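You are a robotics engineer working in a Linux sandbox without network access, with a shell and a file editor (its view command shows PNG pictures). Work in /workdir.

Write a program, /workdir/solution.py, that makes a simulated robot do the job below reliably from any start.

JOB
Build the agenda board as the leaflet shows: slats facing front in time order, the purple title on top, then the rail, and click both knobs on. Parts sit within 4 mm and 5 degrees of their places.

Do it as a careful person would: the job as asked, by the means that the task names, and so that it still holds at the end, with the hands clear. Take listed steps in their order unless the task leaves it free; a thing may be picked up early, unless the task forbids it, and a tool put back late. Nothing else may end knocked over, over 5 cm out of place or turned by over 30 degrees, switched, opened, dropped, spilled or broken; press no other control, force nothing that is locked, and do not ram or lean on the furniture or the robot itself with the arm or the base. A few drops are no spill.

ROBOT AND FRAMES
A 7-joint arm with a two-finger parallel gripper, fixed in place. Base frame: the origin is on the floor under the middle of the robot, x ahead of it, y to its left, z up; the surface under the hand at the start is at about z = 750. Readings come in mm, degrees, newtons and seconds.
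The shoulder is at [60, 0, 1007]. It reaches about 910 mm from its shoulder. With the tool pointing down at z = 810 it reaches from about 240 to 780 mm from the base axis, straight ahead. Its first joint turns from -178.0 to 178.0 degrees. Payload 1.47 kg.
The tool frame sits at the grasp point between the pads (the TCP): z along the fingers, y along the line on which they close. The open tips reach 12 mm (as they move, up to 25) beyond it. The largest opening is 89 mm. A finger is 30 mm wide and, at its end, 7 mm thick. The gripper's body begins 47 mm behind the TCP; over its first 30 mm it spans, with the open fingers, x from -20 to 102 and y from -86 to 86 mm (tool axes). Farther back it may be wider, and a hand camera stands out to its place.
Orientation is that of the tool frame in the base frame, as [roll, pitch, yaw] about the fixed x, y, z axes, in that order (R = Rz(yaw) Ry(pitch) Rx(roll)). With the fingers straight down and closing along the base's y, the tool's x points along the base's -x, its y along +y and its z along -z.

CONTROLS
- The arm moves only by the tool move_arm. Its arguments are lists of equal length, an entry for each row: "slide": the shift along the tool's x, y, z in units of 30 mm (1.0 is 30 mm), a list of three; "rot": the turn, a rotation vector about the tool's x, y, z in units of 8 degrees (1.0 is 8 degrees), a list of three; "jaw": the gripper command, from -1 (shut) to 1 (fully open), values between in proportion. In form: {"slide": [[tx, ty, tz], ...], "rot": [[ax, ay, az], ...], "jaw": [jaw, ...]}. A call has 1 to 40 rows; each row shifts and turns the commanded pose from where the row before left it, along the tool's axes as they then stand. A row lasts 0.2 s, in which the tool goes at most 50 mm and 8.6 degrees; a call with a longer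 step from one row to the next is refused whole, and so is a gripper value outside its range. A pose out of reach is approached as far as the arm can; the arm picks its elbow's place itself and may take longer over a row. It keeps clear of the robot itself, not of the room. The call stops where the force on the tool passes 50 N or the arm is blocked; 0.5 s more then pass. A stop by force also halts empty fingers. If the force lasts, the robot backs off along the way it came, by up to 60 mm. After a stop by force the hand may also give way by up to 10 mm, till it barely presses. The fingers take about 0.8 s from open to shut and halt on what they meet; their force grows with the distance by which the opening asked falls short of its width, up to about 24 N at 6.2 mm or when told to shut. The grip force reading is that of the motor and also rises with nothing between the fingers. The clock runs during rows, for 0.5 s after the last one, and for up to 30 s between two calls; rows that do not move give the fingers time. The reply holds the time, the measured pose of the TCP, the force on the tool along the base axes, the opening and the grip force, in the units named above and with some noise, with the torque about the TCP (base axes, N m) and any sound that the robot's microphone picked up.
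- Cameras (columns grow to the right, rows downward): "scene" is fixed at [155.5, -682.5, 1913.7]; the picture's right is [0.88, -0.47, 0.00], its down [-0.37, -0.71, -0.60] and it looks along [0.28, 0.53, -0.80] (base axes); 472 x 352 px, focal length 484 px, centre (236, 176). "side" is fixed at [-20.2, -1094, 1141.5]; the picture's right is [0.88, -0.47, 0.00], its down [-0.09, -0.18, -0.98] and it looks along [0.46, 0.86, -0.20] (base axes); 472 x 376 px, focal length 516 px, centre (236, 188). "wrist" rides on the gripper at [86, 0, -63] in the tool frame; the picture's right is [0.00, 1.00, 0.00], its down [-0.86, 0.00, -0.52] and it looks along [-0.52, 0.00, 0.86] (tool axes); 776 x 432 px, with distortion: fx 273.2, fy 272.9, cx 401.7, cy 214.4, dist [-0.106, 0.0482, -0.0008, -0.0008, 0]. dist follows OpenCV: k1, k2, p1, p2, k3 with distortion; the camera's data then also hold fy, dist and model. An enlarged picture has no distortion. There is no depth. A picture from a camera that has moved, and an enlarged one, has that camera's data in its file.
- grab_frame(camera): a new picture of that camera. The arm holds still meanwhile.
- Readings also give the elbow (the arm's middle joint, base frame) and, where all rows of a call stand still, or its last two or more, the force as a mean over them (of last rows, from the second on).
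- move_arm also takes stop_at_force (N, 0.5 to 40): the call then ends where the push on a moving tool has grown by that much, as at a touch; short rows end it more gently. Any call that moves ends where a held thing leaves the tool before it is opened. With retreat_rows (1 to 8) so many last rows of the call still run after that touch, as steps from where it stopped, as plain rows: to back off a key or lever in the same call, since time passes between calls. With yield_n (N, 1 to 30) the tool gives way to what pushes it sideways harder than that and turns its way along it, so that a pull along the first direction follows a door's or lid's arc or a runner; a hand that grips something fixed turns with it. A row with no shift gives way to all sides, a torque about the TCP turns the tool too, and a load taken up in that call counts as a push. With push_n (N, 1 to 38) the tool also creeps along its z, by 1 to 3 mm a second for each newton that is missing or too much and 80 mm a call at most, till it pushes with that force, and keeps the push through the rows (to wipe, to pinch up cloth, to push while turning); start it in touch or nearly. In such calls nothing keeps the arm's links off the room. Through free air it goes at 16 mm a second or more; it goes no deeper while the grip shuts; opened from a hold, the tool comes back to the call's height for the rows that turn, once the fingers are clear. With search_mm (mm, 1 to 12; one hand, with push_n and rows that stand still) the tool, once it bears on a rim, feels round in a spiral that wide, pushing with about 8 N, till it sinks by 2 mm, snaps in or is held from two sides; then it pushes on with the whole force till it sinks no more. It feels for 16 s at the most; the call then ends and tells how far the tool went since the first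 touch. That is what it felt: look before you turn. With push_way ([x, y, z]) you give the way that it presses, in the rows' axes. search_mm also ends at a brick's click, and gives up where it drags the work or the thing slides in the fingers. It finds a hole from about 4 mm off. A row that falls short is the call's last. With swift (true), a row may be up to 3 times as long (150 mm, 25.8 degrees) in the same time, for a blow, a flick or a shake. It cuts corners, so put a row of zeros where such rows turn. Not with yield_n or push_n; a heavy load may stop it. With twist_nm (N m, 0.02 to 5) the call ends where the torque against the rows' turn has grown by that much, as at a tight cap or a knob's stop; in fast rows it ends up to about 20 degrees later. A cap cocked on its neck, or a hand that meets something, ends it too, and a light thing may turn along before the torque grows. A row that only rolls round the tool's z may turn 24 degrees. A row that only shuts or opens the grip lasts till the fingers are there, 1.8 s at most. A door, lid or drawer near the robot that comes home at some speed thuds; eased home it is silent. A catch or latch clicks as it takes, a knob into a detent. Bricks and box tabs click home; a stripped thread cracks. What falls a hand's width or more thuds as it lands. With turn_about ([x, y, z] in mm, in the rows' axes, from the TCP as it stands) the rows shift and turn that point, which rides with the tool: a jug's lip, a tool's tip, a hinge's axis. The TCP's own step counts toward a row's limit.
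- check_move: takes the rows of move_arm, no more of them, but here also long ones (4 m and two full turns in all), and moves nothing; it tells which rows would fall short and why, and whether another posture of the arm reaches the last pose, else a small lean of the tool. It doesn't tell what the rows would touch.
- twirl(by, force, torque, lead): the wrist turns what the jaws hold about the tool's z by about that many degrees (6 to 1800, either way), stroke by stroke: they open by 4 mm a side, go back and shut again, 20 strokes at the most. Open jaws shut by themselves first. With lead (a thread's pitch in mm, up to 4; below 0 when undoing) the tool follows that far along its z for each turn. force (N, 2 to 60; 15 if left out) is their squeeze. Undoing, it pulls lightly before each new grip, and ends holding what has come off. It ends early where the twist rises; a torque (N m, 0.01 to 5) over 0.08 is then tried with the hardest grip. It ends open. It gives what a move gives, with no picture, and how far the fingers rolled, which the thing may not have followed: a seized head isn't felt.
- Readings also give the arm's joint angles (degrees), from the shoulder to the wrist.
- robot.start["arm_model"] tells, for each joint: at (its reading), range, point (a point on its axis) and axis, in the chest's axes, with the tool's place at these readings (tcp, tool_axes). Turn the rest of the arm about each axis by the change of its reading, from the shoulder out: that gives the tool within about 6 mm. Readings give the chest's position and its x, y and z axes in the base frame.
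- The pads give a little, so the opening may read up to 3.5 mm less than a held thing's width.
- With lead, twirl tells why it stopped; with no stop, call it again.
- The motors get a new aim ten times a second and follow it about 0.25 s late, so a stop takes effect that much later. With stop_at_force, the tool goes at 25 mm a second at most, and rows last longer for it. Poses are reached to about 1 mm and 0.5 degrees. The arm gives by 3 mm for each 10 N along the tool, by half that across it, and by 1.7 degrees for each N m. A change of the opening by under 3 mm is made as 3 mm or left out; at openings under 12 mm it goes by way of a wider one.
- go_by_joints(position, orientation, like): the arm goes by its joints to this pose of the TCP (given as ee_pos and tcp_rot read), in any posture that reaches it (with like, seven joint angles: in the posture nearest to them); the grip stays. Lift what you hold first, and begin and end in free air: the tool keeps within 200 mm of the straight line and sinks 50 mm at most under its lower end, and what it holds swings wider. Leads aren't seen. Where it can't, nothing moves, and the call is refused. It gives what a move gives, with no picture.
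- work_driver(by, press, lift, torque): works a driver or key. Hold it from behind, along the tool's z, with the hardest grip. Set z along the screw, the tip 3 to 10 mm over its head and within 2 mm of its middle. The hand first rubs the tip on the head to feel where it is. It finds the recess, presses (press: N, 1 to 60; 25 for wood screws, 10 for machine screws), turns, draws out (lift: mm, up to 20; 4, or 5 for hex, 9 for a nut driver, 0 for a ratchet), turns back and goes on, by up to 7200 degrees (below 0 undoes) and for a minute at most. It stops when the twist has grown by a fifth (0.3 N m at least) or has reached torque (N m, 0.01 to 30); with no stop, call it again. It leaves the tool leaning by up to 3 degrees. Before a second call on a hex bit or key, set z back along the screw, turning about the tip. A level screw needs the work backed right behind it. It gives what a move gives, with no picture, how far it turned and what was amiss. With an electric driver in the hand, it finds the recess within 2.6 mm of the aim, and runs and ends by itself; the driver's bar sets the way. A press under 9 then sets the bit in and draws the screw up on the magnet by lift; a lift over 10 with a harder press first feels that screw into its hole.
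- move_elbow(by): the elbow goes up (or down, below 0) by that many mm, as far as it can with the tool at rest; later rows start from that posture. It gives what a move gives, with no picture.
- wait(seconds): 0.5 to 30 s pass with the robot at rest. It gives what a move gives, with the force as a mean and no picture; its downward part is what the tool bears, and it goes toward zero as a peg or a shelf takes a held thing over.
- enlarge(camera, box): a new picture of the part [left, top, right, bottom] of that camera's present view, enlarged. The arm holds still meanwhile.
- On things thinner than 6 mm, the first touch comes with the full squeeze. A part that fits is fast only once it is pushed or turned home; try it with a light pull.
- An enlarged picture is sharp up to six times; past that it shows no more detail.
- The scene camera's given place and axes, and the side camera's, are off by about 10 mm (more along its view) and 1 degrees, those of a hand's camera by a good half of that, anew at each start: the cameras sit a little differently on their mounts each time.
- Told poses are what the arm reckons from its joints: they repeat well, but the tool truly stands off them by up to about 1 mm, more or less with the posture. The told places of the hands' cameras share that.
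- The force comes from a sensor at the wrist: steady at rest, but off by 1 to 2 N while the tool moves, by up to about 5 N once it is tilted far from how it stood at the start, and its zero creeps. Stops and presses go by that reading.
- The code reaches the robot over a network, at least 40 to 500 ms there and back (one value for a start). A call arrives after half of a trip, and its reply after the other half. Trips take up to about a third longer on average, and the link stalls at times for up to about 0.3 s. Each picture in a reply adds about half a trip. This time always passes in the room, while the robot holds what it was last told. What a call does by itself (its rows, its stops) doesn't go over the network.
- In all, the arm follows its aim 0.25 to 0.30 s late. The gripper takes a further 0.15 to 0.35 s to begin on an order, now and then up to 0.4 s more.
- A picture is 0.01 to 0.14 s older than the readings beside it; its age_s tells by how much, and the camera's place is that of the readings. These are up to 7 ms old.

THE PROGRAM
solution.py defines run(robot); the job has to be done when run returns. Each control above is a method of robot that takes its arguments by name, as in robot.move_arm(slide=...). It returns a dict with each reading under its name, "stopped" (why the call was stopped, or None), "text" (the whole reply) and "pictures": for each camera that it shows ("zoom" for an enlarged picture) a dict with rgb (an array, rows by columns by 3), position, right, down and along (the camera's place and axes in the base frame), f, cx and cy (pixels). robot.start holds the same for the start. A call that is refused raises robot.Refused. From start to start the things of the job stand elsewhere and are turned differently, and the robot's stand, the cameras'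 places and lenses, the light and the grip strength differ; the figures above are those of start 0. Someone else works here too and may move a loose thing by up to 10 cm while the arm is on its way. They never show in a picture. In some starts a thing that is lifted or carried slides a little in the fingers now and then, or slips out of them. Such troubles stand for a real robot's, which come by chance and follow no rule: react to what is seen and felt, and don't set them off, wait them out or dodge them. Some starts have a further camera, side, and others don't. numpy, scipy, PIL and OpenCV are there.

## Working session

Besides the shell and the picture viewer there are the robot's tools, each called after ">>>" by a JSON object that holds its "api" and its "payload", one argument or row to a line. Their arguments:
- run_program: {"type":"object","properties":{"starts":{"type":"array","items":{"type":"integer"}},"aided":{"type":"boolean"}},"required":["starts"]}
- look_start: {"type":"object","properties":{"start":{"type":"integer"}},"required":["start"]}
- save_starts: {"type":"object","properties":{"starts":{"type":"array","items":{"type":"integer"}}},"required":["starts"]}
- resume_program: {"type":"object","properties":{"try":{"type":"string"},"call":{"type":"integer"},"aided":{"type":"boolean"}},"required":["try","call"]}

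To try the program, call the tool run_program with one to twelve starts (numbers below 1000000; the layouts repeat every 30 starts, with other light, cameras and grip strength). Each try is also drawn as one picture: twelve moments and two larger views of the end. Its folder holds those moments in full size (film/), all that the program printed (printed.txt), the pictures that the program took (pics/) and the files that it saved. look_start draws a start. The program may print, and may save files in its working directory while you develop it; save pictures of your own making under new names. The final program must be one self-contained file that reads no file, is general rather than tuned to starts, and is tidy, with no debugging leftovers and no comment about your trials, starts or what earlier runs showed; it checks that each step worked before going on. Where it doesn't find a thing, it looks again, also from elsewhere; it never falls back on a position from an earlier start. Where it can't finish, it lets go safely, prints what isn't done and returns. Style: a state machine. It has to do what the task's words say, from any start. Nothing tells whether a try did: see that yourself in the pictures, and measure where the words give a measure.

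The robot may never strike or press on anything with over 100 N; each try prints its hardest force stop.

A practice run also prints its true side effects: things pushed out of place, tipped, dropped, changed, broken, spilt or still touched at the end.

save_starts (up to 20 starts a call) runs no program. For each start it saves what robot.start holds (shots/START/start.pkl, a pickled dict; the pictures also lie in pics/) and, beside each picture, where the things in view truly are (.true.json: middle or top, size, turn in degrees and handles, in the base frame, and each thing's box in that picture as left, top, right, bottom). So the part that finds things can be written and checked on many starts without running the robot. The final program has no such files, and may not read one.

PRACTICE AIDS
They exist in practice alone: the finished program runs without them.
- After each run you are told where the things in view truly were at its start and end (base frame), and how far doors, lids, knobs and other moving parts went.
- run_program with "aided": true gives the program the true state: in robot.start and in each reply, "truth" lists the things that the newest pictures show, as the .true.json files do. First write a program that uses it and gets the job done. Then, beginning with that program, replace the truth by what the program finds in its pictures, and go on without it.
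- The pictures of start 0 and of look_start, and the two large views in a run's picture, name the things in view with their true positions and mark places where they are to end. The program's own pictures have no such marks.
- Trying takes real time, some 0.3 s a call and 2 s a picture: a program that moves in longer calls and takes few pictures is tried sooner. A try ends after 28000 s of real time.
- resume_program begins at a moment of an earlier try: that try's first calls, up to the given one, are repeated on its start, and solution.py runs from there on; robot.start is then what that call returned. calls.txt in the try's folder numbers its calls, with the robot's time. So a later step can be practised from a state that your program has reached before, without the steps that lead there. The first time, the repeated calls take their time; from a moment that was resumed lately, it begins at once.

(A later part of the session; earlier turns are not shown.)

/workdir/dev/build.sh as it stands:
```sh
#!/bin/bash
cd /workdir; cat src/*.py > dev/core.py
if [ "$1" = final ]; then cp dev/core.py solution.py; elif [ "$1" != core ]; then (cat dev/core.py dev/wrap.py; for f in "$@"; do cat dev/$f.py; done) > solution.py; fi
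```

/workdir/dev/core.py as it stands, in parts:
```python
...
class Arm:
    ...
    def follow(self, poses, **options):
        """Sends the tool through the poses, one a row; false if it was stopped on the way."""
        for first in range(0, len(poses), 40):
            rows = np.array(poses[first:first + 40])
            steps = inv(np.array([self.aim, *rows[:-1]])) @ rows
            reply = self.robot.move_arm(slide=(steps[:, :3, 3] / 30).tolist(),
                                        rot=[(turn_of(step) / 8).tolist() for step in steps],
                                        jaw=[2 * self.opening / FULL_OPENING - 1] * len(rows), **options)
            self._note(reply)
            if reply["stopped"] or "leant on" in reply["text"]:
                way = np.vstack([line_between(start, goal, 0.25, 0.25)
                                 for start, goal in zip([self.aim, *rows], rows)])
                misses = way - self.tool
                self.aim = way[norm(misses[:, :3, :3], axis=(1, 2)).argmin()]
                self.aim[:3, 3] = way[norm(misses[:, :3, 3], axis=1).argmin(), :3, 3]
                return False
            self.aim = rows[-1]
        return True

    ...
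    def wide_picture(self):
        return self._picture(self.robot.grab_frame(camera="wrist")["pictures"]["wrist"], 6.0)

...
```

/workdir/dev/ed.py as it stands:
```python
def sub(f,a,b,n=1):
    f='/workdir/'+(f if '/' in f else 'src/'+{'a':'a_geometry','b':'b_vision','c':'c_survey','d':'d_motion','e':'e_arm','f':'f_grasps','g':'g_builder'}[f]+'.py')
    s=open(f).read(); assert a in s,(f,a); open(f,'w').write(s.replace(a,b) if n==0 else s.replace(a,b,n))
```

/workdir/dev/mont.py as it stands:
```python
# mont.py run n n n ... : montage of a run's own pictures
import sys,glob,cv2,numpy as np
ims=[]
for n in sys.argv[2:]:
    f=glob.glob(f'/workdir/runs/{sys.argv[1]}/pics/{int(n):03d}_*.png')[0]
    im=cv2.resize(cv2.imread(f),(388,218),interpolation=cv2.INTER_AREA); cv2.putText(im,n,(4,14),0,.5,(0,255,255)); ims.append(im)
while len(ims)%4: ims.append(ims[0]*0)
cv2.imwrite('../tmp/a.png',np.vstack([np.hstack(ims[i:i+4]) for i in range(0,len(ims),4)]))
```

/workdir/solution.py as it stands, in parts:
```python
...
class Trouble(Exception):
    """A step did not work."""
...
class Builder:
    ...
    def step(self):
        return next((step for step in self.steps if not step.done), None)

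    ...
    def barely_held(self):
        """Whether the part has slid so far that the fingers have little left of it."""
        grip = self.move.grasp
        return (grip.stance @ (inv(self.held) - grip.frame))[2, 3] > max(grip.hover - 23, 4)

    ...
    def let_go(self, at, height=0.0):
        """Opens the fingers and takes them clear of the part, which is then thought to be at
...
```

View /workdir/tmp/a.png

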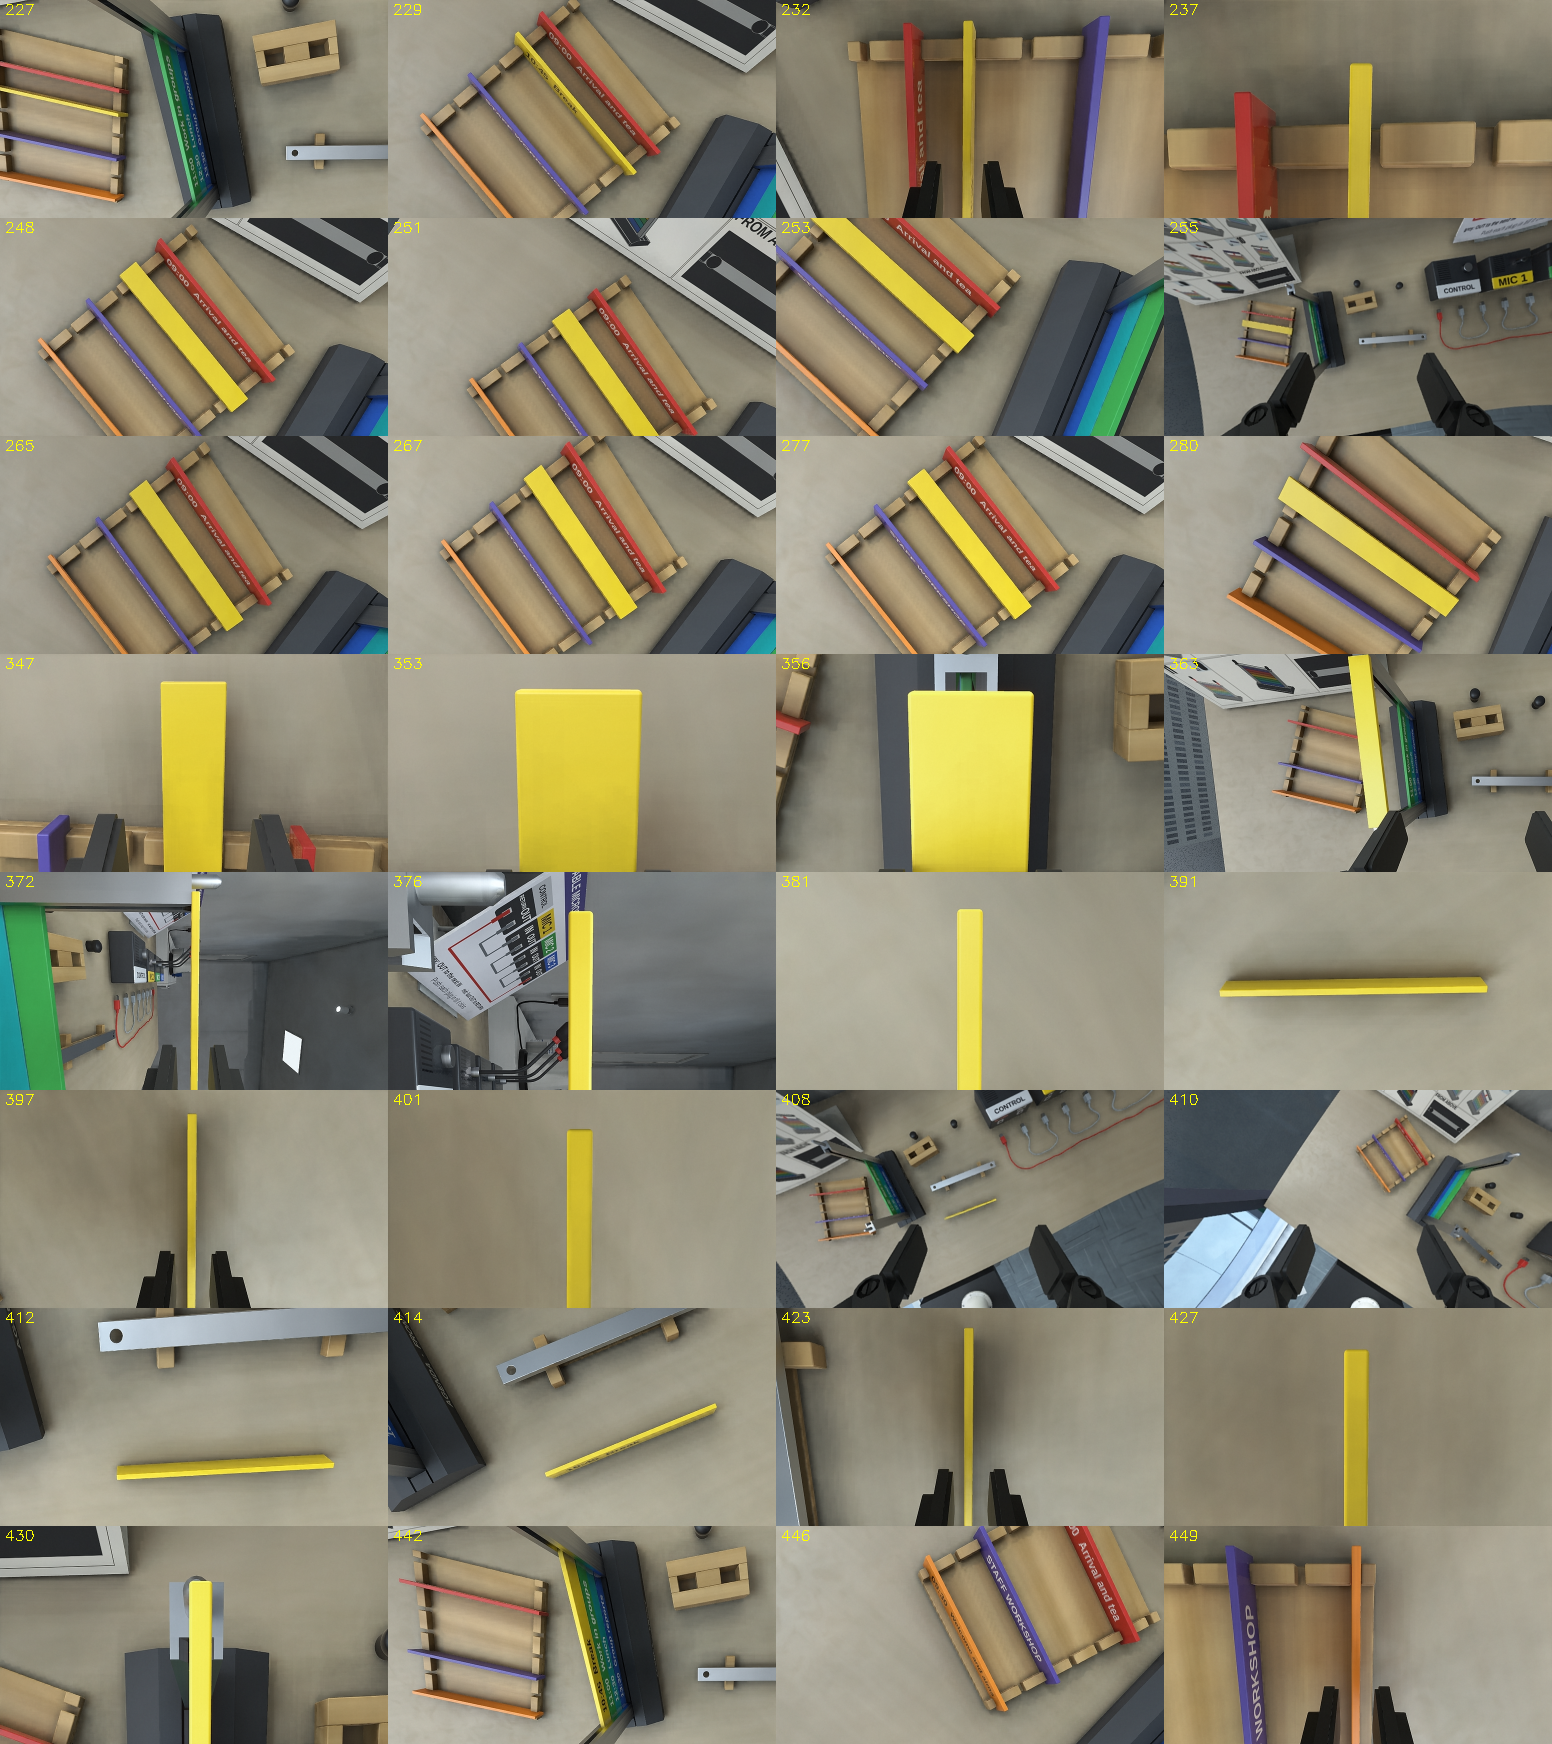

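```bash
cd /workdir/dev; python3 mont.py 051_start230 030 036 037 046 054 056 269 272 283 288 290 292 294 297 299 301 303 305 307 310 312 314 316 317 318 329 331 334 337 339 341 342; awk '$2>440 && $2<835' ../runs/051_start230/calls.txt | awk '{printf "%s:%s:%s ", $1,$2,$4}' | sed 's/move_arm/m/g; s/enlarge/E/g; s/grab_frame/G/g' | fold -w 200
```

```text
192:440.3:E 193:440.8:E 194:444.6:m 195:445.0:E 196:448.8:m 197:453.8:m 198:454.1:E 199:456.8:m 200:458.6:m 201:460.8:m 202:461.2:E 203:462.9:m 204:464.2:m 205:466.5:m 206:468.1:m 207:469.6:m 208:471.
0:m 209:472.9:m 210:477.6:m 211:479.1:m 212:480.5:m 213:480.8:E 214:482.7:m 215:483.1:E 216:485.7:m 217:486.0:E 218:489.3:m 219:489.6:G 220:492.4:m 221:493.9:m 222:494.3:G 223:498.4:m 224:498.7:G 225:
501.6:m 226:502.0:G 227:516.6:m 228:517.0:E 229:518.7:m 230:519.1:E 231:522.0:m 232:522.4:E 233:526.0:m 234:530.7:m 235:531.0:E 236:533.7:m 237:535.0:m 238:536.9:m 239:541.8:m 240:542.2:E 241:545.4:m 
242:545.8:E 243:548.5:m 244:551.5:m 245:551.9:E 246:554.6:m 247:555.9:m 248:557.8:m 249:560.1:m 250:560.5:E 251:562.7:m 252:563.0:E 253:566.4:m 254:566.9:E 255:572.3:m 256:572.6:G 257:576.9:m 258:577.
2:G 259:589.5:m 260:589.8:E 261:592.3:m 262:592.6:E 263:594.7:m 264:595.0:E 265:597.5:m 266:597.8:E 267:603.1:m 268:603.5:G 269:607.4:m 270:607.8:G 271:611.0:m 272:611.3:G 273:624.7:m 274:625.1:E 275:
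627.4:m 276:627.7:E 277:636.5:G 278:639.8:G 279:647.1:m 280:649.9:m 281:653.2:m 282:659.6:m 283:660.9:m 284:663.0:m 285:666.9:m 286:668.4:m 287:669.6:m 288:669.9:G 289:672.6:m 290:672.9:G 291:677.0:m 
292:677.3:G 293:680.1:m 294:681.5:move_elbow 295:681.8:G 296:696.5:m 297:696.9:E 298:699.2:m 299:699.6:E 300:708.7:G 301:713.6:m 302:716.0:m 303:717.5:m 304:717.8:E 305:720.6:m 306:723.0:m 307:724.2:m
 308:725.9:m 309:728.2:m 310:728.5:E 311:732.0:m 312:733.3:m 313:733.6:E 314:735.5:m 315:738.3:m 316:739.8:m 317:740.9:m 318:742.8:m 319:744.9:m 320:745.2:E 321:745.8:E 322:748.6:m 323:748.9:E 324:749
.4:E 325:759.0:G 326:763.9:m 327:767.5:m 328:767.8:E 329:771.0:m 330:772.7:m 331:775.0:m 332:775.3:E 333:778.0:m 334:782.4:m 335:784.1:m 336:786.5:move_elbow 337:786.8:E 338:788.6:m 339:791.3:m 340:79
2.8:m 341:794.1:m 342:797.4:m 343:798.6:go_by_joints 344:800.7:m 345:803.2:m 346:803.5:E 347:805.7:m 348:806.1:E 349:818.2:G 350:822.5:m 351:826.4:m 352:826.7:E 353:829.4:m 354:830.9:m 355:833.2:m 356
:833.6:E 
```

View /workdir/tmp/a.png

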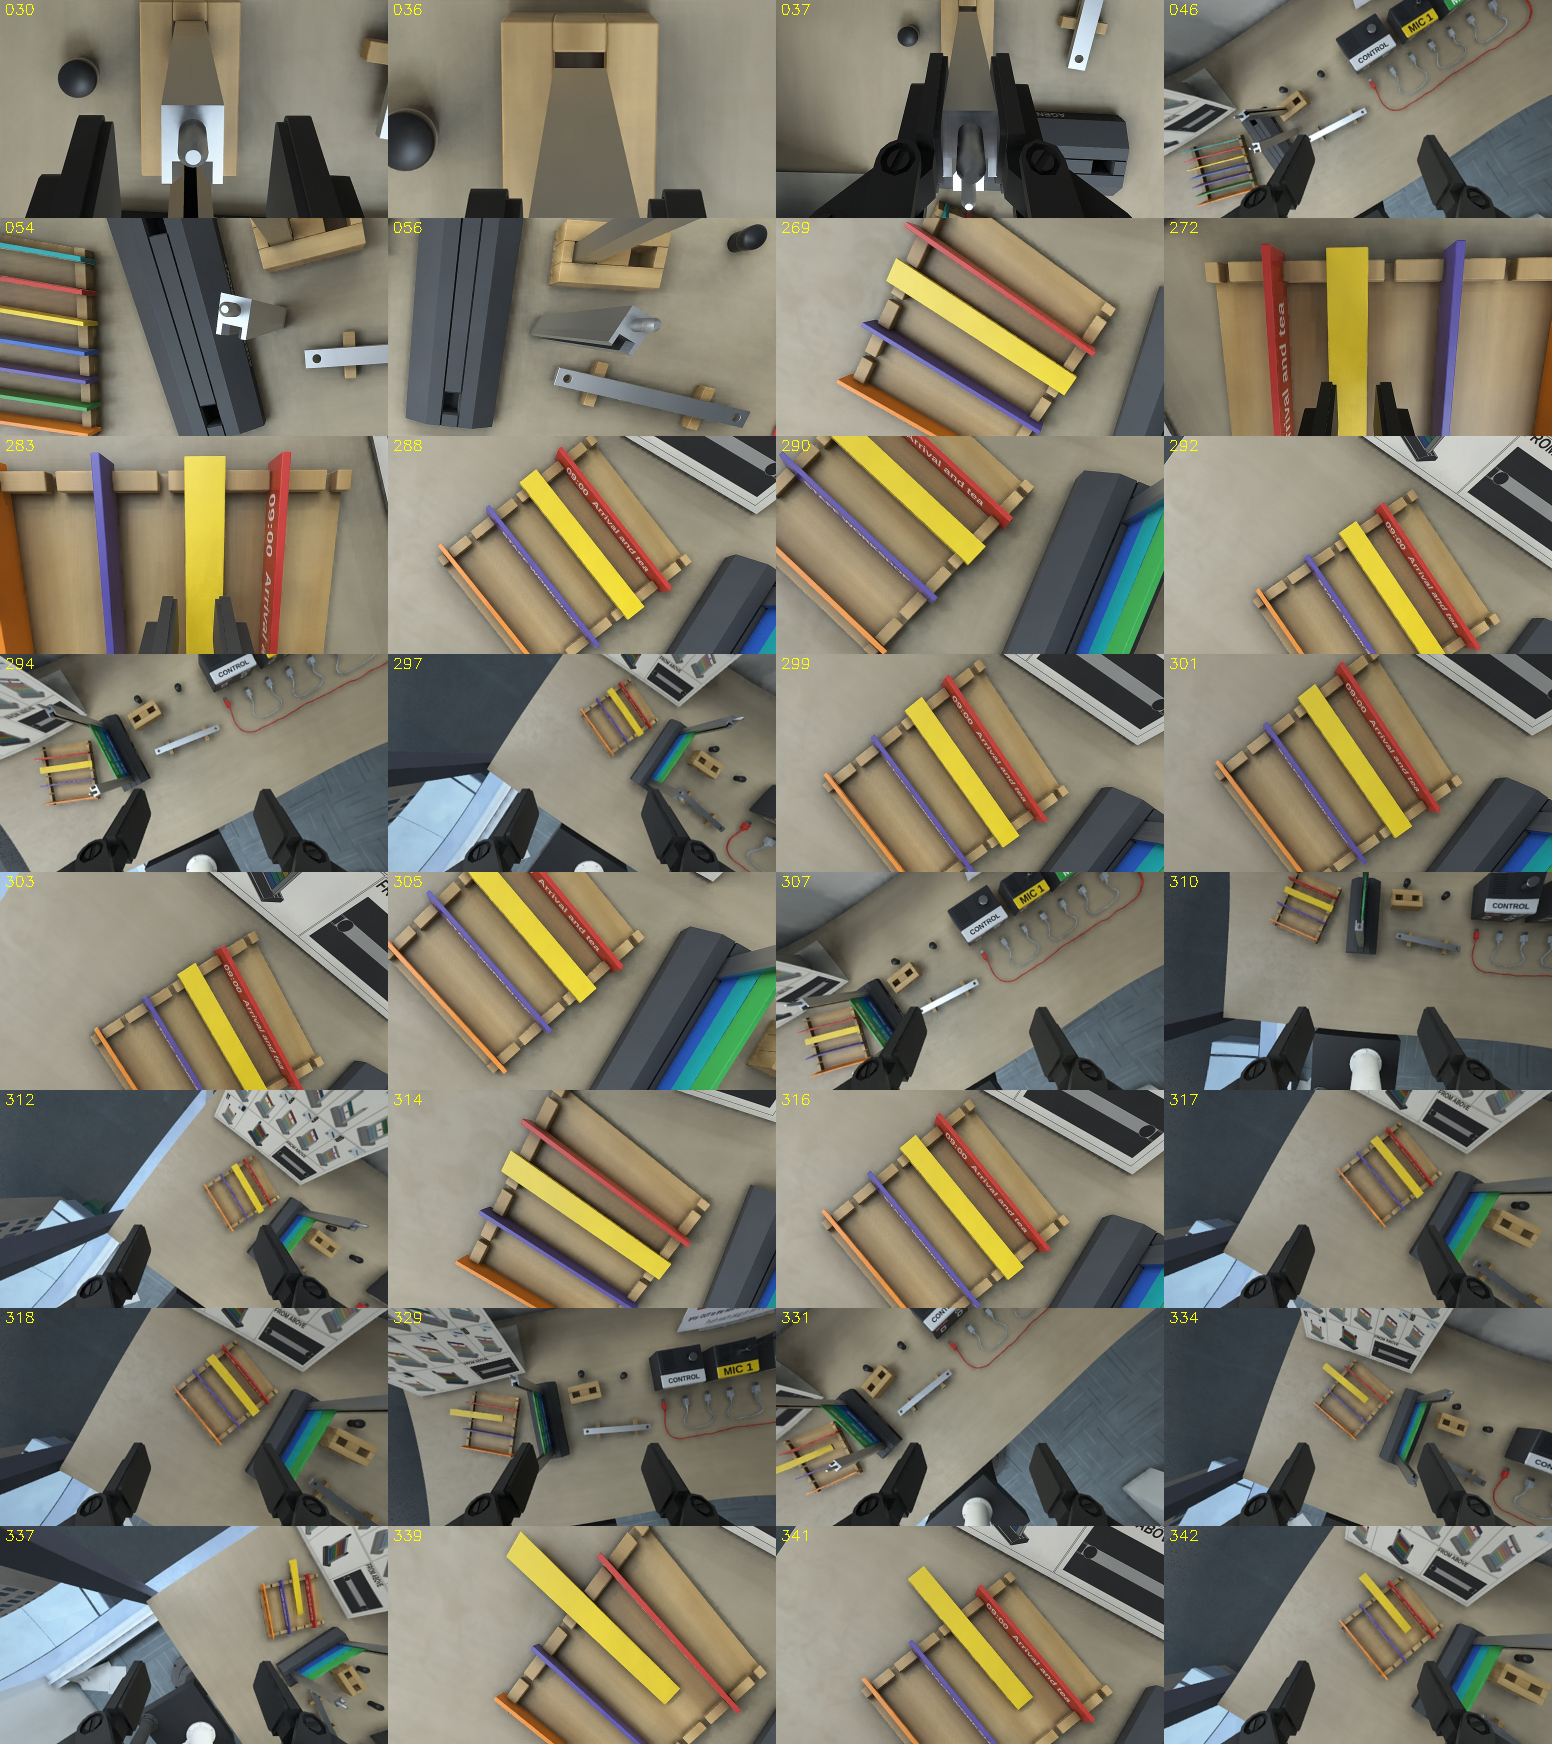

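```bash
cd /workdir/dev; cat > p60.py <<'EOF'
from ed import sub
sub('g', """            raise Trouble(f"the {self.step.name} can't be set down there")
        self.let_go(place)
""", """            raise Trouble(f"the {self.step.name} can't be set down there")
        if self.barely_held():
            self.astray.add(self.step.name)
        self.let_go(place)
""")
sub('g', "PATIENCE = 10\n", "PATIENCE = 16               # setbacks after which a step is given up\n")
sub('e', """        self.sounds += str(reply.get("heard", ""))
""", """        self.sounds += str(reply.get("heard", ""))
        self.stopped = reply.get("stopped")
""")
sub('e', """raise Trouble("the arm was stopped on its way")""", """raise Trouble(f"the arm was stopped on its way: {self.stopped or 'it met something'}")""")
EOF
python3 p60.py; cd ..; dev/build.sh final; diff tmp/final_051.py solution.py; awk 'length > 110' solution.py; python3 -c "import solution"; grep -h -o -E "stopped[^}]{0,140}" runs/050_start224/log.txt | sort | uniq -c | sort -rn | head -8
```

```text
926a927
>         self.stopped = reply.get("stopped")
982c983
<                 raise Trouble("the arm was stopped on its way")
---
>                 raise Trouble(f"the arm was stopped on its way: {self.stopped or 'it met something'}")
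1321c1322
< PATIENCE = 10
---
> PATIENCE = 16               # setbacks after which a step is given up
2153a2155,2156
>         if self.barely_held():
>             self.astray.add(self.step.name)
      2 stopped in row 7: the force on the tool changed by as much as was aske
      1 stopped on its way
      1 stopped in row 9: the force on the tool changed by as much as was aske
      1 stopped in row 27: the force on the tool changed by as much as was ask
      1 stopped in row 1: the held thing left the tool; the commanded pose is 
      1 stopped in row 10: the held thing left the tool; the commanded pose is
      1 stopped in row 10: the force on the tool changed by as much as was ask
      1 stopped above its place
```

>>> {"api": "run_program", "payload": {
  "starts": [230,239,240,241,242,243,244,245,246,247,248,249]
}}

```text
start 230: the program ran to its end; ended at 714 s after 365 calls; force stops 0; side effects: none; picture: runs/052_start230/film.png
truly, at the start (base frame, mm): agenda plinth middle [619.0, 56.0, 768.0], turned 1.0 degrees; grooved post middle [691.0, -66.0, 864.0], turned -87.0 degrees; grooved post middle [695.0, -126.0, 864.0], turned 93.0 degrees; blue slat middle [642.0, 276.0, 768.0], turned -109.0 degrees; teal slat middle [738.0, 242.0, 768.0], turned -109.0 degrees; green slat middle [578.0, 298.0, 768.0], turned -109.0 degrees; yellow slat middle [674.0, 264.0, 768.0], turned -109.0 degrees; orange slat middle [545.0, 309.0, 768.0], turned -109.0 degrees; red slat middle [706.0, 253.0, 768.0], turned -109.0 degrees; purple slat middle [610.0, 287.0, 768.0], turned -109.0 degrees; top rail middle [545.0, -191.0, 768.0], turned -96.0 degrees; black knob middle [765.0, -96.0, 763.0], turned 53.0 degrees; black knob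 middle [732.0, -248.0, 763.0], turned 62.0 degrees; slat rack middle [642.0, 276.0, 757.0], turned -109.0 degrees
truly, at the end (base frame, mm): agenda plinth middle [619.0, 56.0, 768.0], turned 1.0 degrees; grooved post middle [512.0, 55.0, 866.0], turned 1.0 degrees; grooved post middle [725.0, 57.0, 866.0], turned -179.0 degrees; blue slat middle [619.0, 56.0, 798.0], turned 1.0 degrees; teal slat middle [619.0, 56.0, 822.0], turned 1.0 degrees; green slat middle [619.0, 56.0, 846.0], turned 1.0 degrees; yellow slat middle [619.0, 56.0, 870.0], turned 1.0 degrees; orange slat middle [619.0, 56.0, 894.0], turned 1.0 degrees; red slat middle [619.0, 56.0, 918.0], turned 1.0 degrees; purple slat middle [619.0, 56.0, 942.0], turned 1.0 degrees; top rail middle [618.0, 56.0, 959.0], turned 0.0 degrees; black knob middle [508.0, 55.0, 976.0], turned 54.0 degrees; black knob middle [729.0, 57.0, 976.0], turned 79.0 degrees; rail rest middle [545.0, -191.0, 757.0], turned -96.0 degrees; post block middle [693.0, -96.0, 768.0], turned -87.0 degrees
FIND: the knob was not found
The agenda board is built.

start 239: the program ran to its end; ended at 817 s after 434 calls; force stops 0; side effects: none; picture: runs/052_start239/film.png
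truly, at the start (base frame, mm): agenda plinth middle [516.0, 20.0, 768.0], turned -93.0 degrees; grooved post middle [695.0, -174.0, 864.0], turned -61.0 degrees; grooved post middle [723.0, -226.0, 864.0], turned 119.0 degrees; blue slat middle [559.0, 344.0, 768.0], turned -78.0 degrees; teal slat middle [658.0, 365.0, 768.0], turned -78.0 degrees; green slat middle [492.0, 330.0, 768.0], turned -78.0 degrees; yellow slat middle [592.0, 351.0, 768.0], turned -78.0 degrees; orange slat middle [459.0, 323.0, 768.0], turned -78.0 degrees; red slat middle [625.0, 358.0, 768.0], turned -78.0 degrees; purple slat middle [525.0, 337.0, 768.0], turned -78.0 degrees; top rail middle [498.0, -273.0, 768.0], turned -98.0 degrees; black knob middle [569.0, -265.0, 763.0], turned 12.0 degrees; black knob middle [571.0, -336.0, 763.0], turned 101.0 degrees; slat rack middle [559.0, 344.0, 757.0], turned -78.0 degrees
truly, at the end (base frame, mm): agenda plinth middle [516.0, 20.0, 768.0], turned -93.0 degrees; grooved post middle [521.0, 126.0, 866.0], turned -93.0 degrees; grooved post middle [510.0, -85.0, 866.0], turned 87.0 degrees; blue slat middle [516.0, 20.0, 798.0], turned -93.0 degrees; teal slat middle [516.0, 21.0, 822.0], turned -93.0 degrees; green slat middle [516.0, 21.0, 846.0], turned -93.0 degrees; yellow slat middle [516.0, 21.0, 870.0], turned -93.0 degrees; orange slat middle [516.0, 21.0, 894.0], turned -93.0 degrees; red slat middle [516.0, 21.0, 918.0], turned -93.0 degrees; purple slat middle [516.0, 20.0, 942.0], turned -93.0 degrees; top rail middle [515.0, 20.0, 959.0], turned 87.0 degrees; black knob middle [522.0, 130.0, 976.0], turned 114.0 degrees; black knob middle [510.0, -89.0, 976.0], turned 38.0 degrees; rail rest middle [498.0, -273.0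, 757.0], turned -98.0 degrees; post block middle [709.0, -200.0, 768.0], turned -61.0 degrees
CARRY: the arm was stopped on its way: stopped in row 6: the held thing left the tool; the commanded pose is now the measured one
PICK: the fingers missed the orange
SET_DOWN: the arm was stopped on its way: stopped in row 12: the held thing left the tool; the commanded pose is now the measured one
The agenda board is built.

start 240: the program ran to its end; ended at 593 s after 338 calls; force stops 0; side effects: none; picture: runs/052_start240/film.png
truly, at the start (base frame, mm): agenda plinth middle [499.0, 106.0, 768.0], turned 172.0 degrees; grooved post middle [617.0, -56.0, 864.0], turned -113.0 degrees; grooved post middle [593.0, -112.0, 864.0], turned 67.0 degrees; blue slat middle [540.0, 317.0, 768.0], turned -81.0 degrees; teal slat middle [641.0, 332.0, 768.0], turned -81.0 degrees; green slat middle [473.0, 307.0, 768.0], turned -81.0 degrees; yellow slat middle [574.0, 322.0, 768.0], turned -81.0 degrees; orange slat middle [439.0, 302.0, 768.0], turned -81.0 degrees; red slat middle [607.0, 327.0, 768.0], turned -81.0 degrees; purple slat middle [506.0, 312.0, 768.0], turned -81.0 degrees; top rail middle [523.0, -277.0, 768.0], turned -62.0 degrees; black knob middle [746.0, -294.0, 763.0], turned 177.0 degrees; black knob middle [702.0, -355.0, 763.0], turned -126.0 degrees; rail rest middle [523.0, -277.0, 757.0], turned -62.0 degrees; post block middle [605.0, -84.0, 768.0], turned -113.0 degrees; red plug middle [598.0, -485.0, 756.0], turned -90.0 degrees
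truly, at the end (base frame, mm): agenda plinth middle [499.0, 106.0, 768.0], turned 172.0 degrees; grooved post middle [604.0, 92.0, 866.0], turned 172.0 degrees; grooved post middle [393.0, 120.0, 866.0], turned -8.0 degrees; blue slat middle [499.0, 106.0, 798.0], turned 172.0 degrees; teal slat middle [499.0, 106.0, 822.0], turned 172.0 degrees; green slat middle [499.0, 106.0, 846.0], turned 172.0 degrees; yellow slat middle [500.0, 106.0, 870.0], turned 172.0 degrees; orange slat middle [499.0, 106.0, 894.0], turned 172.0 degrees; red slat middle [500.0, 106.0, 918.0], turned 172.0 degrees; purple slat middle [500.0, 106.0, 942.0], turned 172.0 degrees; top rail middle [498.0, 106.0, 959.0], turned -8.0 degrees; black knob middle [608.0, 91.0, 976.0], turned 169.0 degrees; black knob middle [390.0, 120.0, 976.0], turned -100.0 degrees; slat rack middle [540.0, 317.0, 757.0], turned -81.0 degrees
PICK: the knob is no longer there
FIND: the knob was not found
The agenda board is built.

start 241: the program ran to its end; ended at 693 s after 339 calls; force stops 0; side effects: none; picture: runs/052_start241/film.png
truly, at the start (base frame, mm): agenda plinth middle [528.0, 186.0, 768.0], turned 175.0 degrees; grooved post middle [723.0, -6.0, 864.0], turned -123.0 degrees; grooved post middle [690.0, -56.0, 864.0], turned 57.0 degrees; blue slat middle [534.0, 413.0, 768.0], turned -58.0 degrees; teal slat middle [620.0, 467.0, 768.0], turned -58.0 degrees; green slat middle [477.0, 377.0, 768.0], turned -58.0 degrees; yellow slat middle [563.0, 431.0, 768.0], turned -58.0 degrees; orange slat middle [448.0, 359.0, 768.0], turned -58.0 degrees; red slat middle [592.0, 449.0, 768.0], turned -58.0 degrees; purple slat middle [505.0, 395.0, 768.0],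 turned -58.0 degrees; top rail middle [495.0, -158.0, 768.0], turned -108.0 degrees; black knob middle [593.0, -48.0, 763.0], turned 88.0 degrees; black knob middle [777.0, -173.0, 763.0], turned 104.0 degrees; slat rack middle [534.0, 413.0, 757.0], turned -58.0 degrees
truly, at the end (base frame, mm): agenda plinth middle [528.0, 186.0, 768.0], turned 175.0 degrees; grooved post middle [634.0, 177.0, 866.0], turned 175.0 degrees; grooved post middle [423.0, 195.0, 866.0], turned -4.0 degrees; blue slat middle [528.0, 186.0, 798.0], turned 175.0 degrees; teal slat middle [528.0, 186.0, 822.0], turned 175.0 degrees; green slat middle [528.0, 186.0, 846.0], turned 175.0 degrees; yellow slat middle [529.0, 185.0, 870.0], turned 175.0 degrees; orange slat middle [528.0, 186.0, 894.0], turned 175.0 degrees; red slat middle [529.0, 186.0, 918.0], turned 175.0 degrees; purple slat middle [529.0, 186.0, 942.0], turned 175.0 degrees; top rail middle [528.0, 186.0, 959.0], turned -5.0 degrees; black knob middle [638.0, 176.0, 976.0], turned 83.0 degrees; black knob middle [418.0, 195.0, 976.0], turned 115.0 degrees; slat rack middle [534.0, 413.0, 757.0], turned -58.0 degrees
FIND: the knob was not found
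The agenda board is built.

start 242: the program ran to its end; ended at 897 s after 493 calls; force stops 0; side effects: none; picture: runs/052_start242/film.png
truly, at the start (base frame, mm): agenda plinth middle [621.0, 288.0, 768.0], turned -177.0 degrees; grooved post middle [661.0, 163.0, 864.0], turned -54.0 degrees; grooved post middle [696.0, 115.0, 864.0], turned 126.0 degrees; blue slat middle [473.0, 511.0, 768.0], turned -113.0 degrees; teal slat middle [566.0, 471.0, 768.0], turned -113.0 degrees; green slat middle [410.0, 538.0, 768.0], turned -113.0 degrees; yellow slat middle [504.0, 497.0, 768.0], turned -113.0 degrees; orange slat middle [379.0, 551.0, 768.0], turned -113.0 degrees; red slat middle [535.0, 484.0, 768.0], turned -113.0 degrees; purple slat middle [441.0, 524.0, 768.0], turned -113.0 degrees; top rail middle [576.0, 19.0, 768.0], turned -90.0 degrees; black knob middle [682.0, 9.0, 763.0], turned 89.0 degrees; black knob middle [735.0, -103.0, 763.0], turned -110.0 degrees
truly, at the end (base frame, mm): agenda plinth middle [621.0, 288.0, 768.0], turned -177.0 degrees; grooved post middle [515.0, 282.0, 866.0], turned 3.0 degrees; grooved post middle [726.0, 295.0, 866.0], turned -177.0 degrees; blue slat middle [620.0, 289.0, 798.0], turned -177.0 degrees; teal slat middle [622.0, 288.0, 822.0], turned -177.0 degrees; green slat middle [621.0, 289.0, 846.0], turned -177.0 degrees; yellow slat middle [621.0, 289.0, 870.0], turned -177.0 degrees; orange slat middle [621.0, 288.0, 894.0], turned -177.0 degrees; red slat middle [622.0, 289.0, 918.0], turned -177.0 degrees; purple slat middle [622.0, 288.0, 942.0], turned -177.0 degrees; top rail middle [620.0, 288.0, 959.0], turned -176.0 degrees; black knob middle [511.0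, 282.0, 976.0], turned 89.0 degrees; black knob middle [730.0, 295.0, 976.0], turned -32.0 degrees; slat rack middle [473.0, 511.0, 757.0], turned -113.0 degrees; post block middle [679.0, 139.0, 768.0], turned -54.0 degrees; rail rest middle [576.0, 19.0, 757.0], turned -90.0 degrees
CARRY: the arm was stopped on its way: stopped in row 5: the held thing left the tool; the commanded pose is now the measured one
CARRY: the arm was stopped on its way: stopped in row 6: the held thing left the tool; the commanded pose is now the measured one
GAUGE: the purple slipped out
SET_DOWN: there is no free route
PICK: the knob is no longer there
FIND: the knob was not found
The agenda board is built.

start 243: the program ran to its end; ended at 768 s after 382 calls; force stops 0; side effects: none; picture: runs/052_start243/film.png
truly, at the start (base frame, mm): agenda plinth middle [555.0, 265.0, 768.0], turned -22.0 degrees; grooved post middle [687.0, 45.0, 864.0], turned -94.0 degrees; grooved post middle [683.0, -15.0, 864.0], turned 86.0 degrees; blue slat middle [496.0, 510.0, 768.0], turned -104.0 degrees; teal slat middle [595.0, 486.0, 768.0], turned -104.0 degrees; green slat middle [430.0, 526.0, 768.0], turned -104.0 degrees; yellow slat middle [529.0, 502.0, 768.0], turned -104.0 degrees; orange slat middle [397.0, 534.0, 768.0], turned -104.0 degrees; red slat middle [562.0, 494.0, 768.0], turned -104.0 degrees; purple slat middle [463.0, 518.0, 768.0], turned -104.0 degrees; top rail middle [534.0, -62.0, 768.0], turned -115.0 degrees; black knob middle [705.0, -117.0, 763.0], turned -83.0 degrees; black knob middle [786.0, -171.0, 763.0], turned 67.0 degrees; rail rest middle [534.0, -62.0, 757.0], turned -115.0 degrees; post block middle [685.0, 15.0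, 768.0], turned -94.0 degrees
truly, at the end (base frame, mm): agenda plinth middle [555.0, 265.0, 768.0], turned -22.0 degrees; grooved post middle [653.0, 225.0, 866.0], turned 158.0 degrees; grooved post middle [456.0, 305.0, 866.0], turned -22.0 degrees; blue slat middle [556.0, 265.0, 798.0], turned -22.0 degrees; teal slat middle [555.0, 266.0, 822.0], turned -22.0 degrees; green slat middle [555.0, 266.0, 846.0], turned -22.0 degrees; yellow slat middle [555.0, 265.0, 870.0], turned -22.0 degrees; orange slat middle [556.0, 265.0, 894.0], turned -22.0 degrees; red slat middle [556.0, 265.0, 918.0], turned -22.0 degrees; purple slat middle [555.0, 265.0, 942.0], turned -22.0 degrees; top rail middle [554.0, 265.0, 959.0], turned 158.0 degrees; black knob middle [452.0, 307.0, 976.0], turned -90.0 degrees; black knob middle [657.0, 224.0, 976.0], turned 59.0 degrees; slat rack middle [498.0, 510.0, 757.0], turned -104.0 degrees; rail rest middle [534.0, -62.0, 757.0], turned -115.0 degrees; post block middle [685.0, 15.0, 768.0], turned -94.0 degrees
SET_DOWN: the arm was stopped on its way: stopped in row 5: the held thing left the tool; the commanded pose is now the measured one
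The agenda board is built.

start 244: the program ran to its end; ended at 629 s after 335 calls; force stops 0; side effects: none; picture: runs/052_start244/film.png
truly, at the start (base frame, mm): agenda plinth middle [586.0, 166.0, 768.0], turned 171.0 degrees; grooved post middle [696.0, -10.0, 864.0], turned -86.0 degrees; grooved post middle [700.0, -70.0, 864.0], turned 94.0 degrees; blue slat middle [492.0, 364.0, 768.0], turned -94.0 degrees; teal slat middle [594.0, 357.0, 768.0], turned -94.0 degrees; green slat middle [425.0, 368.0, 768.0], turned -94.0 degrees; yellow slat middle [526.0, 361.0, 768.0], turned -94.0 degrees; orange slat middle [391.0, 370.0, 768.0], turned -94.0 degrees; red slat middle [560.0, 359.0, 768.0], turned -94.0 degrees; purple slat middle [458.0, 366.0, 768.0], turned -94.0 degrees; top rail middle [558.0, -119.0, 768.0], turned -59.0 degrees; black knob middle [762.0, -184.0, 763.0], turned 96.0 degrees; black knob middle [768.0, -293.0, 763.0], turned 69.0 degrees; rail rest middle [558.0, -119.0, 757.0], turned -59.0 degrees
truly, at the end (base frame, mm): agenda plinth middle [586.0, 166.0, 768.0], turned 171.0 degrees; grooved post middle [481.0, 182.0, 866.0], turned -8.0 degrees; grooved post middle [691.0, 150.0, 866.0], turned 171.0 degrees; blue slat middle [587.0, 166.0, 798.0], turned 171.0 degrees; teal slat middle [586.0, 166.0, 822.0], turned 171.0 degrees; green slat middle [586.0, 166.0, 846.0], turned 171.0 degrees; yellow slat middle [586.0, 166.0, 870.0], turned 171.0 degrees; orange slat middle [587.0, 166.0, 894.0], turned 171.0 degrees; red slat middle [587.0, 166.0, 918.0], turned 171.0 degrees; purple slat middle [586.0, 166.0, 942.0], turned 171.0 degrees; top rail middle [585.0, 166.0, 959.0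], turned -9.0 degrees; black knob middle [476.0, 183.0, 976.0], turned 103.0 degrees; black knob middle [695.0, 149.0, 976.0], turned 105.0 degrees; slat rack middle [492.0, 364.0, 757.0], turned -93.0 degrees
FIND: the knob was not found
The agenda board is built.

start 245: the program ran to its end; ended at 763 s after 379 calls; force stops 0; side effects: none; picture: runs/052_start245/film.png
truly, at the start (base frame, mm): agenda plinth middle [483.0, 118.0, 768.0], turned 134.0 degrees; grooved post middle [683.0, -11.0, 864.0], turned -55.0 degrees; grooved post middle [717.0, -60.0, 864.0], turned 125.0 degrees; blue slat middle [618.0, 388.0, 768.0], turned -90.0 degrees; teal slat middle [720.0, 388.0, 768.0], turned -90.0 degrees; green slat middle [550.0, 388.0, 768.0], turned -90.0 degrees; yellow slat middle [652.0, 388.0, 768.0], turned -90.0 degrees; orange slat middle [516.0, 388.0, 768.0], turned -90.0 degrees; red slat middle [686.0, 388.0, 768.0], turned -90.0 degrees; purple slat middle [584.0, 388.0, 768.0], turned -90.0 degrees; top rail middle [524.0, -187.0, 768.0], turned -113.0 degrees; black knob middle [775.0, -135.0, 763.0], turned -8.0 degrees; black knob middle [708.0, -222.0, 763.0], turned 102.0 degrees; rail rest middle [524.0, -187.0, 757.0], turned -113.0 degrees; post block middle [700.0, -36.0, 768.0], turned -55.0 degrees
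truly, at the end (base frame, mm): agenda plinth middle [483.0, 118.0, 768.0], turned 134.0 degrees; grooved post middle [409.0, 195.0, 866.0], turned -46.0 degrees; grooved post middle [556.0, 41.0, 866.0], turned 134.0 degrees; blue slat middle [483.0, 118.0, 798.0], turned 134.0 degrees; teal slat middle [483.0, 118.0, 822.0], turned 134.0 degrees; green slat middle [483.0, 118.0, 846.0], turned 134.0 degrees; yellow slat middle [482.0, 119.0, 870.0], turned 134.0 degrees; orange slat middle [484.0, 118.0, 894.0], turned 134.0 degrees; red slat middle [482.0, 118.0, 918.0], turned 133.0 degrees; purple slat middle [483.0, 118.0, 942.0], turned 133.0 degrees; top rail middle [483.0, 118.0, 959.0], turned -46.0 degrees; black knob middle [406.0, 199.0, 976.0], turned -39.0 degrees; black knob middle [559.0, 38.0, 976.0], turned 71.0 degrees; slat rack middle [620.0, 388.0, 757.0], turned -90.0 degrees
PICK: the rail is no longer there
FIND: the knob was not found
The agenda board is built.

start 246: the program ran to its end; ended at 578 s after 319 calls; force stops 0; side effects: none; picture: runs/052_start246/film.png
truly, at the start (base frame, mm): agenda plinth middle [566.0, 149.0, 768.0], turned 59.0 degrees; grooved post middle [789.0, 5.0, 864.0], turned -107.0 degrees; grooved post middle [772.0, -52.0, 864.0], turned 73.0 degrees; blue slat middle [524.0, 438.0, 768.0], turned -83.0 degrees; teal slat middle [625.0, 451.0, 768.0], turned -83.0 degrees; green slat middle [457.0, 429.0, 768.0], turned -83.0 degrees; yellow slat middle [558.0, 443.0, 768.0], turned -83.0 degrees; orange slat middle [423.0, 425.0, 768.0], turned -83.0 degrees; red slat middle [592.0, 447.0, 768.0], turned -83.0 degrees; purple slat middle [490.0, 434.0, 768.0], turned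 -83.0 degrees; top rail middle [576.0, -159.0, 768.0], turned -104.0 degrees; black knob middle [678.0, -219.0, 763.0], turned 54.0 degrees; black knob middle [674.0, -269.0, 763.0], turned 119.0 degrees; slat rack middle [524.0, 438.0, 757.0], turned -83.0 degrees
truly, at the end (base frame, mm): agenda plinth middle [566.0, 149.0, 768.0], turned 59.0 degrees; grooved post middle [621.0, 239.0, 866.0], turned -121.0 degrees; grooved post middle [510.0, 58.0, 866.0], turned 59.0 degrees; blue slat middle [565.0, 148.0, 798.0], turned 59.0 degrees; teal slat middle [566.0, 149.0, 822.0], turned 59.0 degrees; green slat middle [566.0, 149.0, 846.0], turned 59.0 degrees; yellow slat middle [566.0, 149.0, 870.0], turned 59.0 degrees; orange slat middle [566.0, 149.0, 894.0], turned 59.0 degrees; red slat middle [566.0, 149.0, 918.0], turned 59.0 degrees; purple slat middle [566.0, 149.0, 942.0], turned 59.0 degrees; top rail middle [565.0, 148.0, 959.0], turned 59.0 degrees; black knob middle [508.0, 54.0, 976.0], turned 127.0 degrees; black knob middle [623.0, 243.0, 976.0], turned -122.0 degrees; rail rest middle [576.0, -159.0, 757.0], turned -104.0 degrees; post block middle [781.0, -23.0, 768.0], turned -107.0 degrees
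The agenda board is built.

start 247: the program ran to its end; ended at 599 s after 341 calls; force stops 0; side effects: none; picture: runs/052_start247/film.png
truly, at the start (base frame, mm): agenda plinth middle [616.0, 170.0, 768.0], turned -7.0 degrees; grooved post middle [626.0, 22.0, 864.0], turned -78.0 degrees; grooved post middle [638.0, -37.0, 864.0], turned 102.0 degrees; blue slat middle [571.0, 426.0, 768.0], turned -90.0 degrees; teal slat middle [673.0, 426.0, 768.0], turned -90.0 degrees; green slat middle [503.0, 426.0, 768.0], turned -90.0 degrees; yellow slat middle [605.0, 426.0, 768.0], turned -90.0 degrees; orange slat middle [469.0, 426.0, 768.0], turned -90.0 degrees; red slat middle [639.0, 426.0, 768.0], turned -90.0 degrees; purple slat middle [537.0, 426.0, 768.0], turned -90.0 degrees; top rail middle [464.0, -169.0, 768.0], turned -63.0 degrees; black knob middle [570.0, -209.0, 763.0], turned 99.0 degrees; black knob middle [738.0, -196.0, 763.0], turned 74.0 degrees; slat rack middle [571.0, 426.0, 757.0], turned -90.0 degrees
truly, at the end (base frame, mm): agenda plinth middle [616.0, 170.0, 768.0], turned -7.0 degrees; grooved post middle [510.0, 182.0, 866.0], turned -7.0 degrees; grooved post middle [721.0, 158.0, 866.0], turned 173.0 degrees; blue slat middle [615.0, 170.0, 798.0], turned -7.0 degrees; teal slat middle [615.0, 170.0, 822.0], turned -7.0 degrees; green slat middle [615.0, 170.0, 846.0], turned -7.0 degrees; yellow slat middle [616.0, 170.0, 870.0], turned -7.0 degrees; orange slat middle [616.0, 170.0, 894.0], turned -7.0 degrees; red slat middle [616.0, 170.0, 918.0], turned -7.0 degrees; purple slat middle [616.0, 170.0, 942.0], turned -7.0 degrees; top rail middle [615.0, 169.0, 959.0], turned -6.0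 degrees; black knob middle [725.0, 157.0, 976.0], turned 62.0 degrees; black knob middle [506.0, 182.0, 976.0], turned 83.0 degrees; post block middle [632.0, -7.0, 768.0], turned -78.0 degrees; rail rest middle [464.0, -169.0, 757.0], turned -63.0 degrees
FIND: the orange was not found
The agenda board is built.

start 248: the program ran to its end; ended at 716 s after 372 calls; force stops 0; side effects: none; picture: runs/052_start248/film.png
truly, at the start (base frame, mm): agenda plinth middle [520.0, 138.0, 768.0], turned 18.0 degrees; grooved post middle [660.0, -36.0, 864.0], turned -74.0 degrees; grooved post middle [676.0, -94.0, 864.0], turned 106.0 degrees; blue slat middle [538.0, 456.0, 768.0], turned -92.0 degrees; teal slat middle [640.0, 452.0, 768.0], turned -92.0 degrees; green slat middle [470.0, 458.0, 768.0], turned -92.0 degrees; yellow slat middle [572.0, 455.0, 768.0], turned -92.0 degrees; orange slat middle [436.0, 459.0, 768.0], turned -92.0 degrees; red slat middle [606.0, 453.0, 768.0], turned -92.0 degrees; purple slat middle [504.0, 457.0, 768.0], turned -92.0 degrees; top rail middle [504.0, -145.0, 768.0], turned -105.0 degrees; black knob middle [629.0, -161.0, 763.0], turned 114.0 degrees; black knob middle [685.0, -230.0, 763.0], turned -168.0 degrees; slat rack middle [538.0, 456.0, 757.0], turned -92.0 degrees
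truly, at the end (base frame, mm): agenda plinth middle [520.0, 138.0, 768.0], turned 18.0 degrees; grooved post middle [419.0, 106.0, 866.0], turned 17.0 degrees; grooved post middle [621.0, 170.0, 866.0], turned -162.0 degrees; blue slat middle [520.0, 138.0, 798.0], turned 18.0 degrees; teal slat middle [521.0, 139.0, 822.0], turned 18.0 degrees; green slat middle [521.0, 138.0, 846.0], turned 18.0 degrees; yellow slat middle [521.0, 138.0, 870.0], turned 18.0 degrees; orange slat middle [521.0, 138.0, 894.0], turned 17.0 degrees; red slat middle [521.0, 138.0, 918.0], turned 18.0 degrees; purple slat middle [521.0, 138.0, 942.0], turned 18.0 degrees; top rail middle [519.0, 138.0, 959.0], turned 18.0 degrees; black knob middle [415.0, 105.0, 976.0], turned 101.0 degrees; black knob middle [625.0, 171.0, 976.0], turned -120.0 degrees; rail rest middle [504.0, -145.0, 757.0], turned -105.0 degrees; post block middle [668.0, -65.0, 768.0], turned -74.0 degrees
The agenda board is built.

start 249: the program ran to its end; ended at 708 s after 348 calls; force stops 0; side effects: none; picture: runs/052_start249/film.png
truly, at the start (base frame, mm): agenda plinth middle [423.0, 35.0, 768.0], turned -161.0 degrees; grooved post middle [632.0, 4.0, 864.0], turned -61.0 degrees; grooved post middle [661.0, -49.0, 864.0], turned 119.0 degrees; blue slat middle [557.0, 377.0, 768.0], turned -78.0 degrees; teal slat middle [657.0, 398.0, 768.0], turned -78.0 degrees; green slat middle [491.0, 364.0, 768.0], turned -78.0 degrees; yellow slat middle [591.0, 384.0, 768.0], turned -78.0 degrees; orange slat middle [458.0, 357.0, 768.0], turned -78.0 degrees; red slat middle [624.0, 391.0, 768.0], turned -78.0 degrees; purple slat middle [524.0, 371.0, 768.0], turned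 -78.0 degrees; top rail middle [548.0, -265.0, 768.0], turned -91.0 degrees; black knob middle [695.0, -249.0, 763.0], turned 80.0 degrees; black knob middle [765.0, -204.0, 763.0], turned 102.0 degrees; rail rest middle [548.0, -265.0, 757.0], turned -91.0 degrees; post block middle [646.0, -23.0, 768.0], turned -61.0 degrees; red plug middle [598.0, -435.0, 756.0], turned -90.0 degrees
truly, at the end (base frame, mm): agenda plinth middle [423.0, 35.0, 768.0], turned -161.0 degrees; grooved post middle [323.0, 0.0, 866.0], turned 19.0 degrees; grooved post middle [523.0, 70.0, 866.0], turned -161.0 degrees; blue slat middle [423.0, 35.0, 798.0], turned -161.0 degrees; teal slat middle [423.0, 35.0, 822.0], turned -161.0 degrees; green slat middle [424.0, 35.0, 846.0], turned -161.0 degrees; yellow slat middle [424.0, 35.0, 870.0], turned -161.0 degrees; orange slat middle [423.0, 35.0, 894.0], turned -161.0 degrees; red slat middle [424.0, 35.0, 918.0], turned -161.0 degrees; purple slat middle [424.0, 35.0, 942.0], turned -161.0 degrees; top rail middle [423.0, 34.0, 959.0], turned 19.0 degrees; black knob middle [527.0, 71.0, 976.0], turned 115.0 degrees; black knob middle [319.0, -1.0, 976.0], turned -179.0 degrees
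CARRY: the arm was stopped on its way: stopped in row 4: the held thing left the tool; the commanded pose is now the measured one
The agenda board is built.
```

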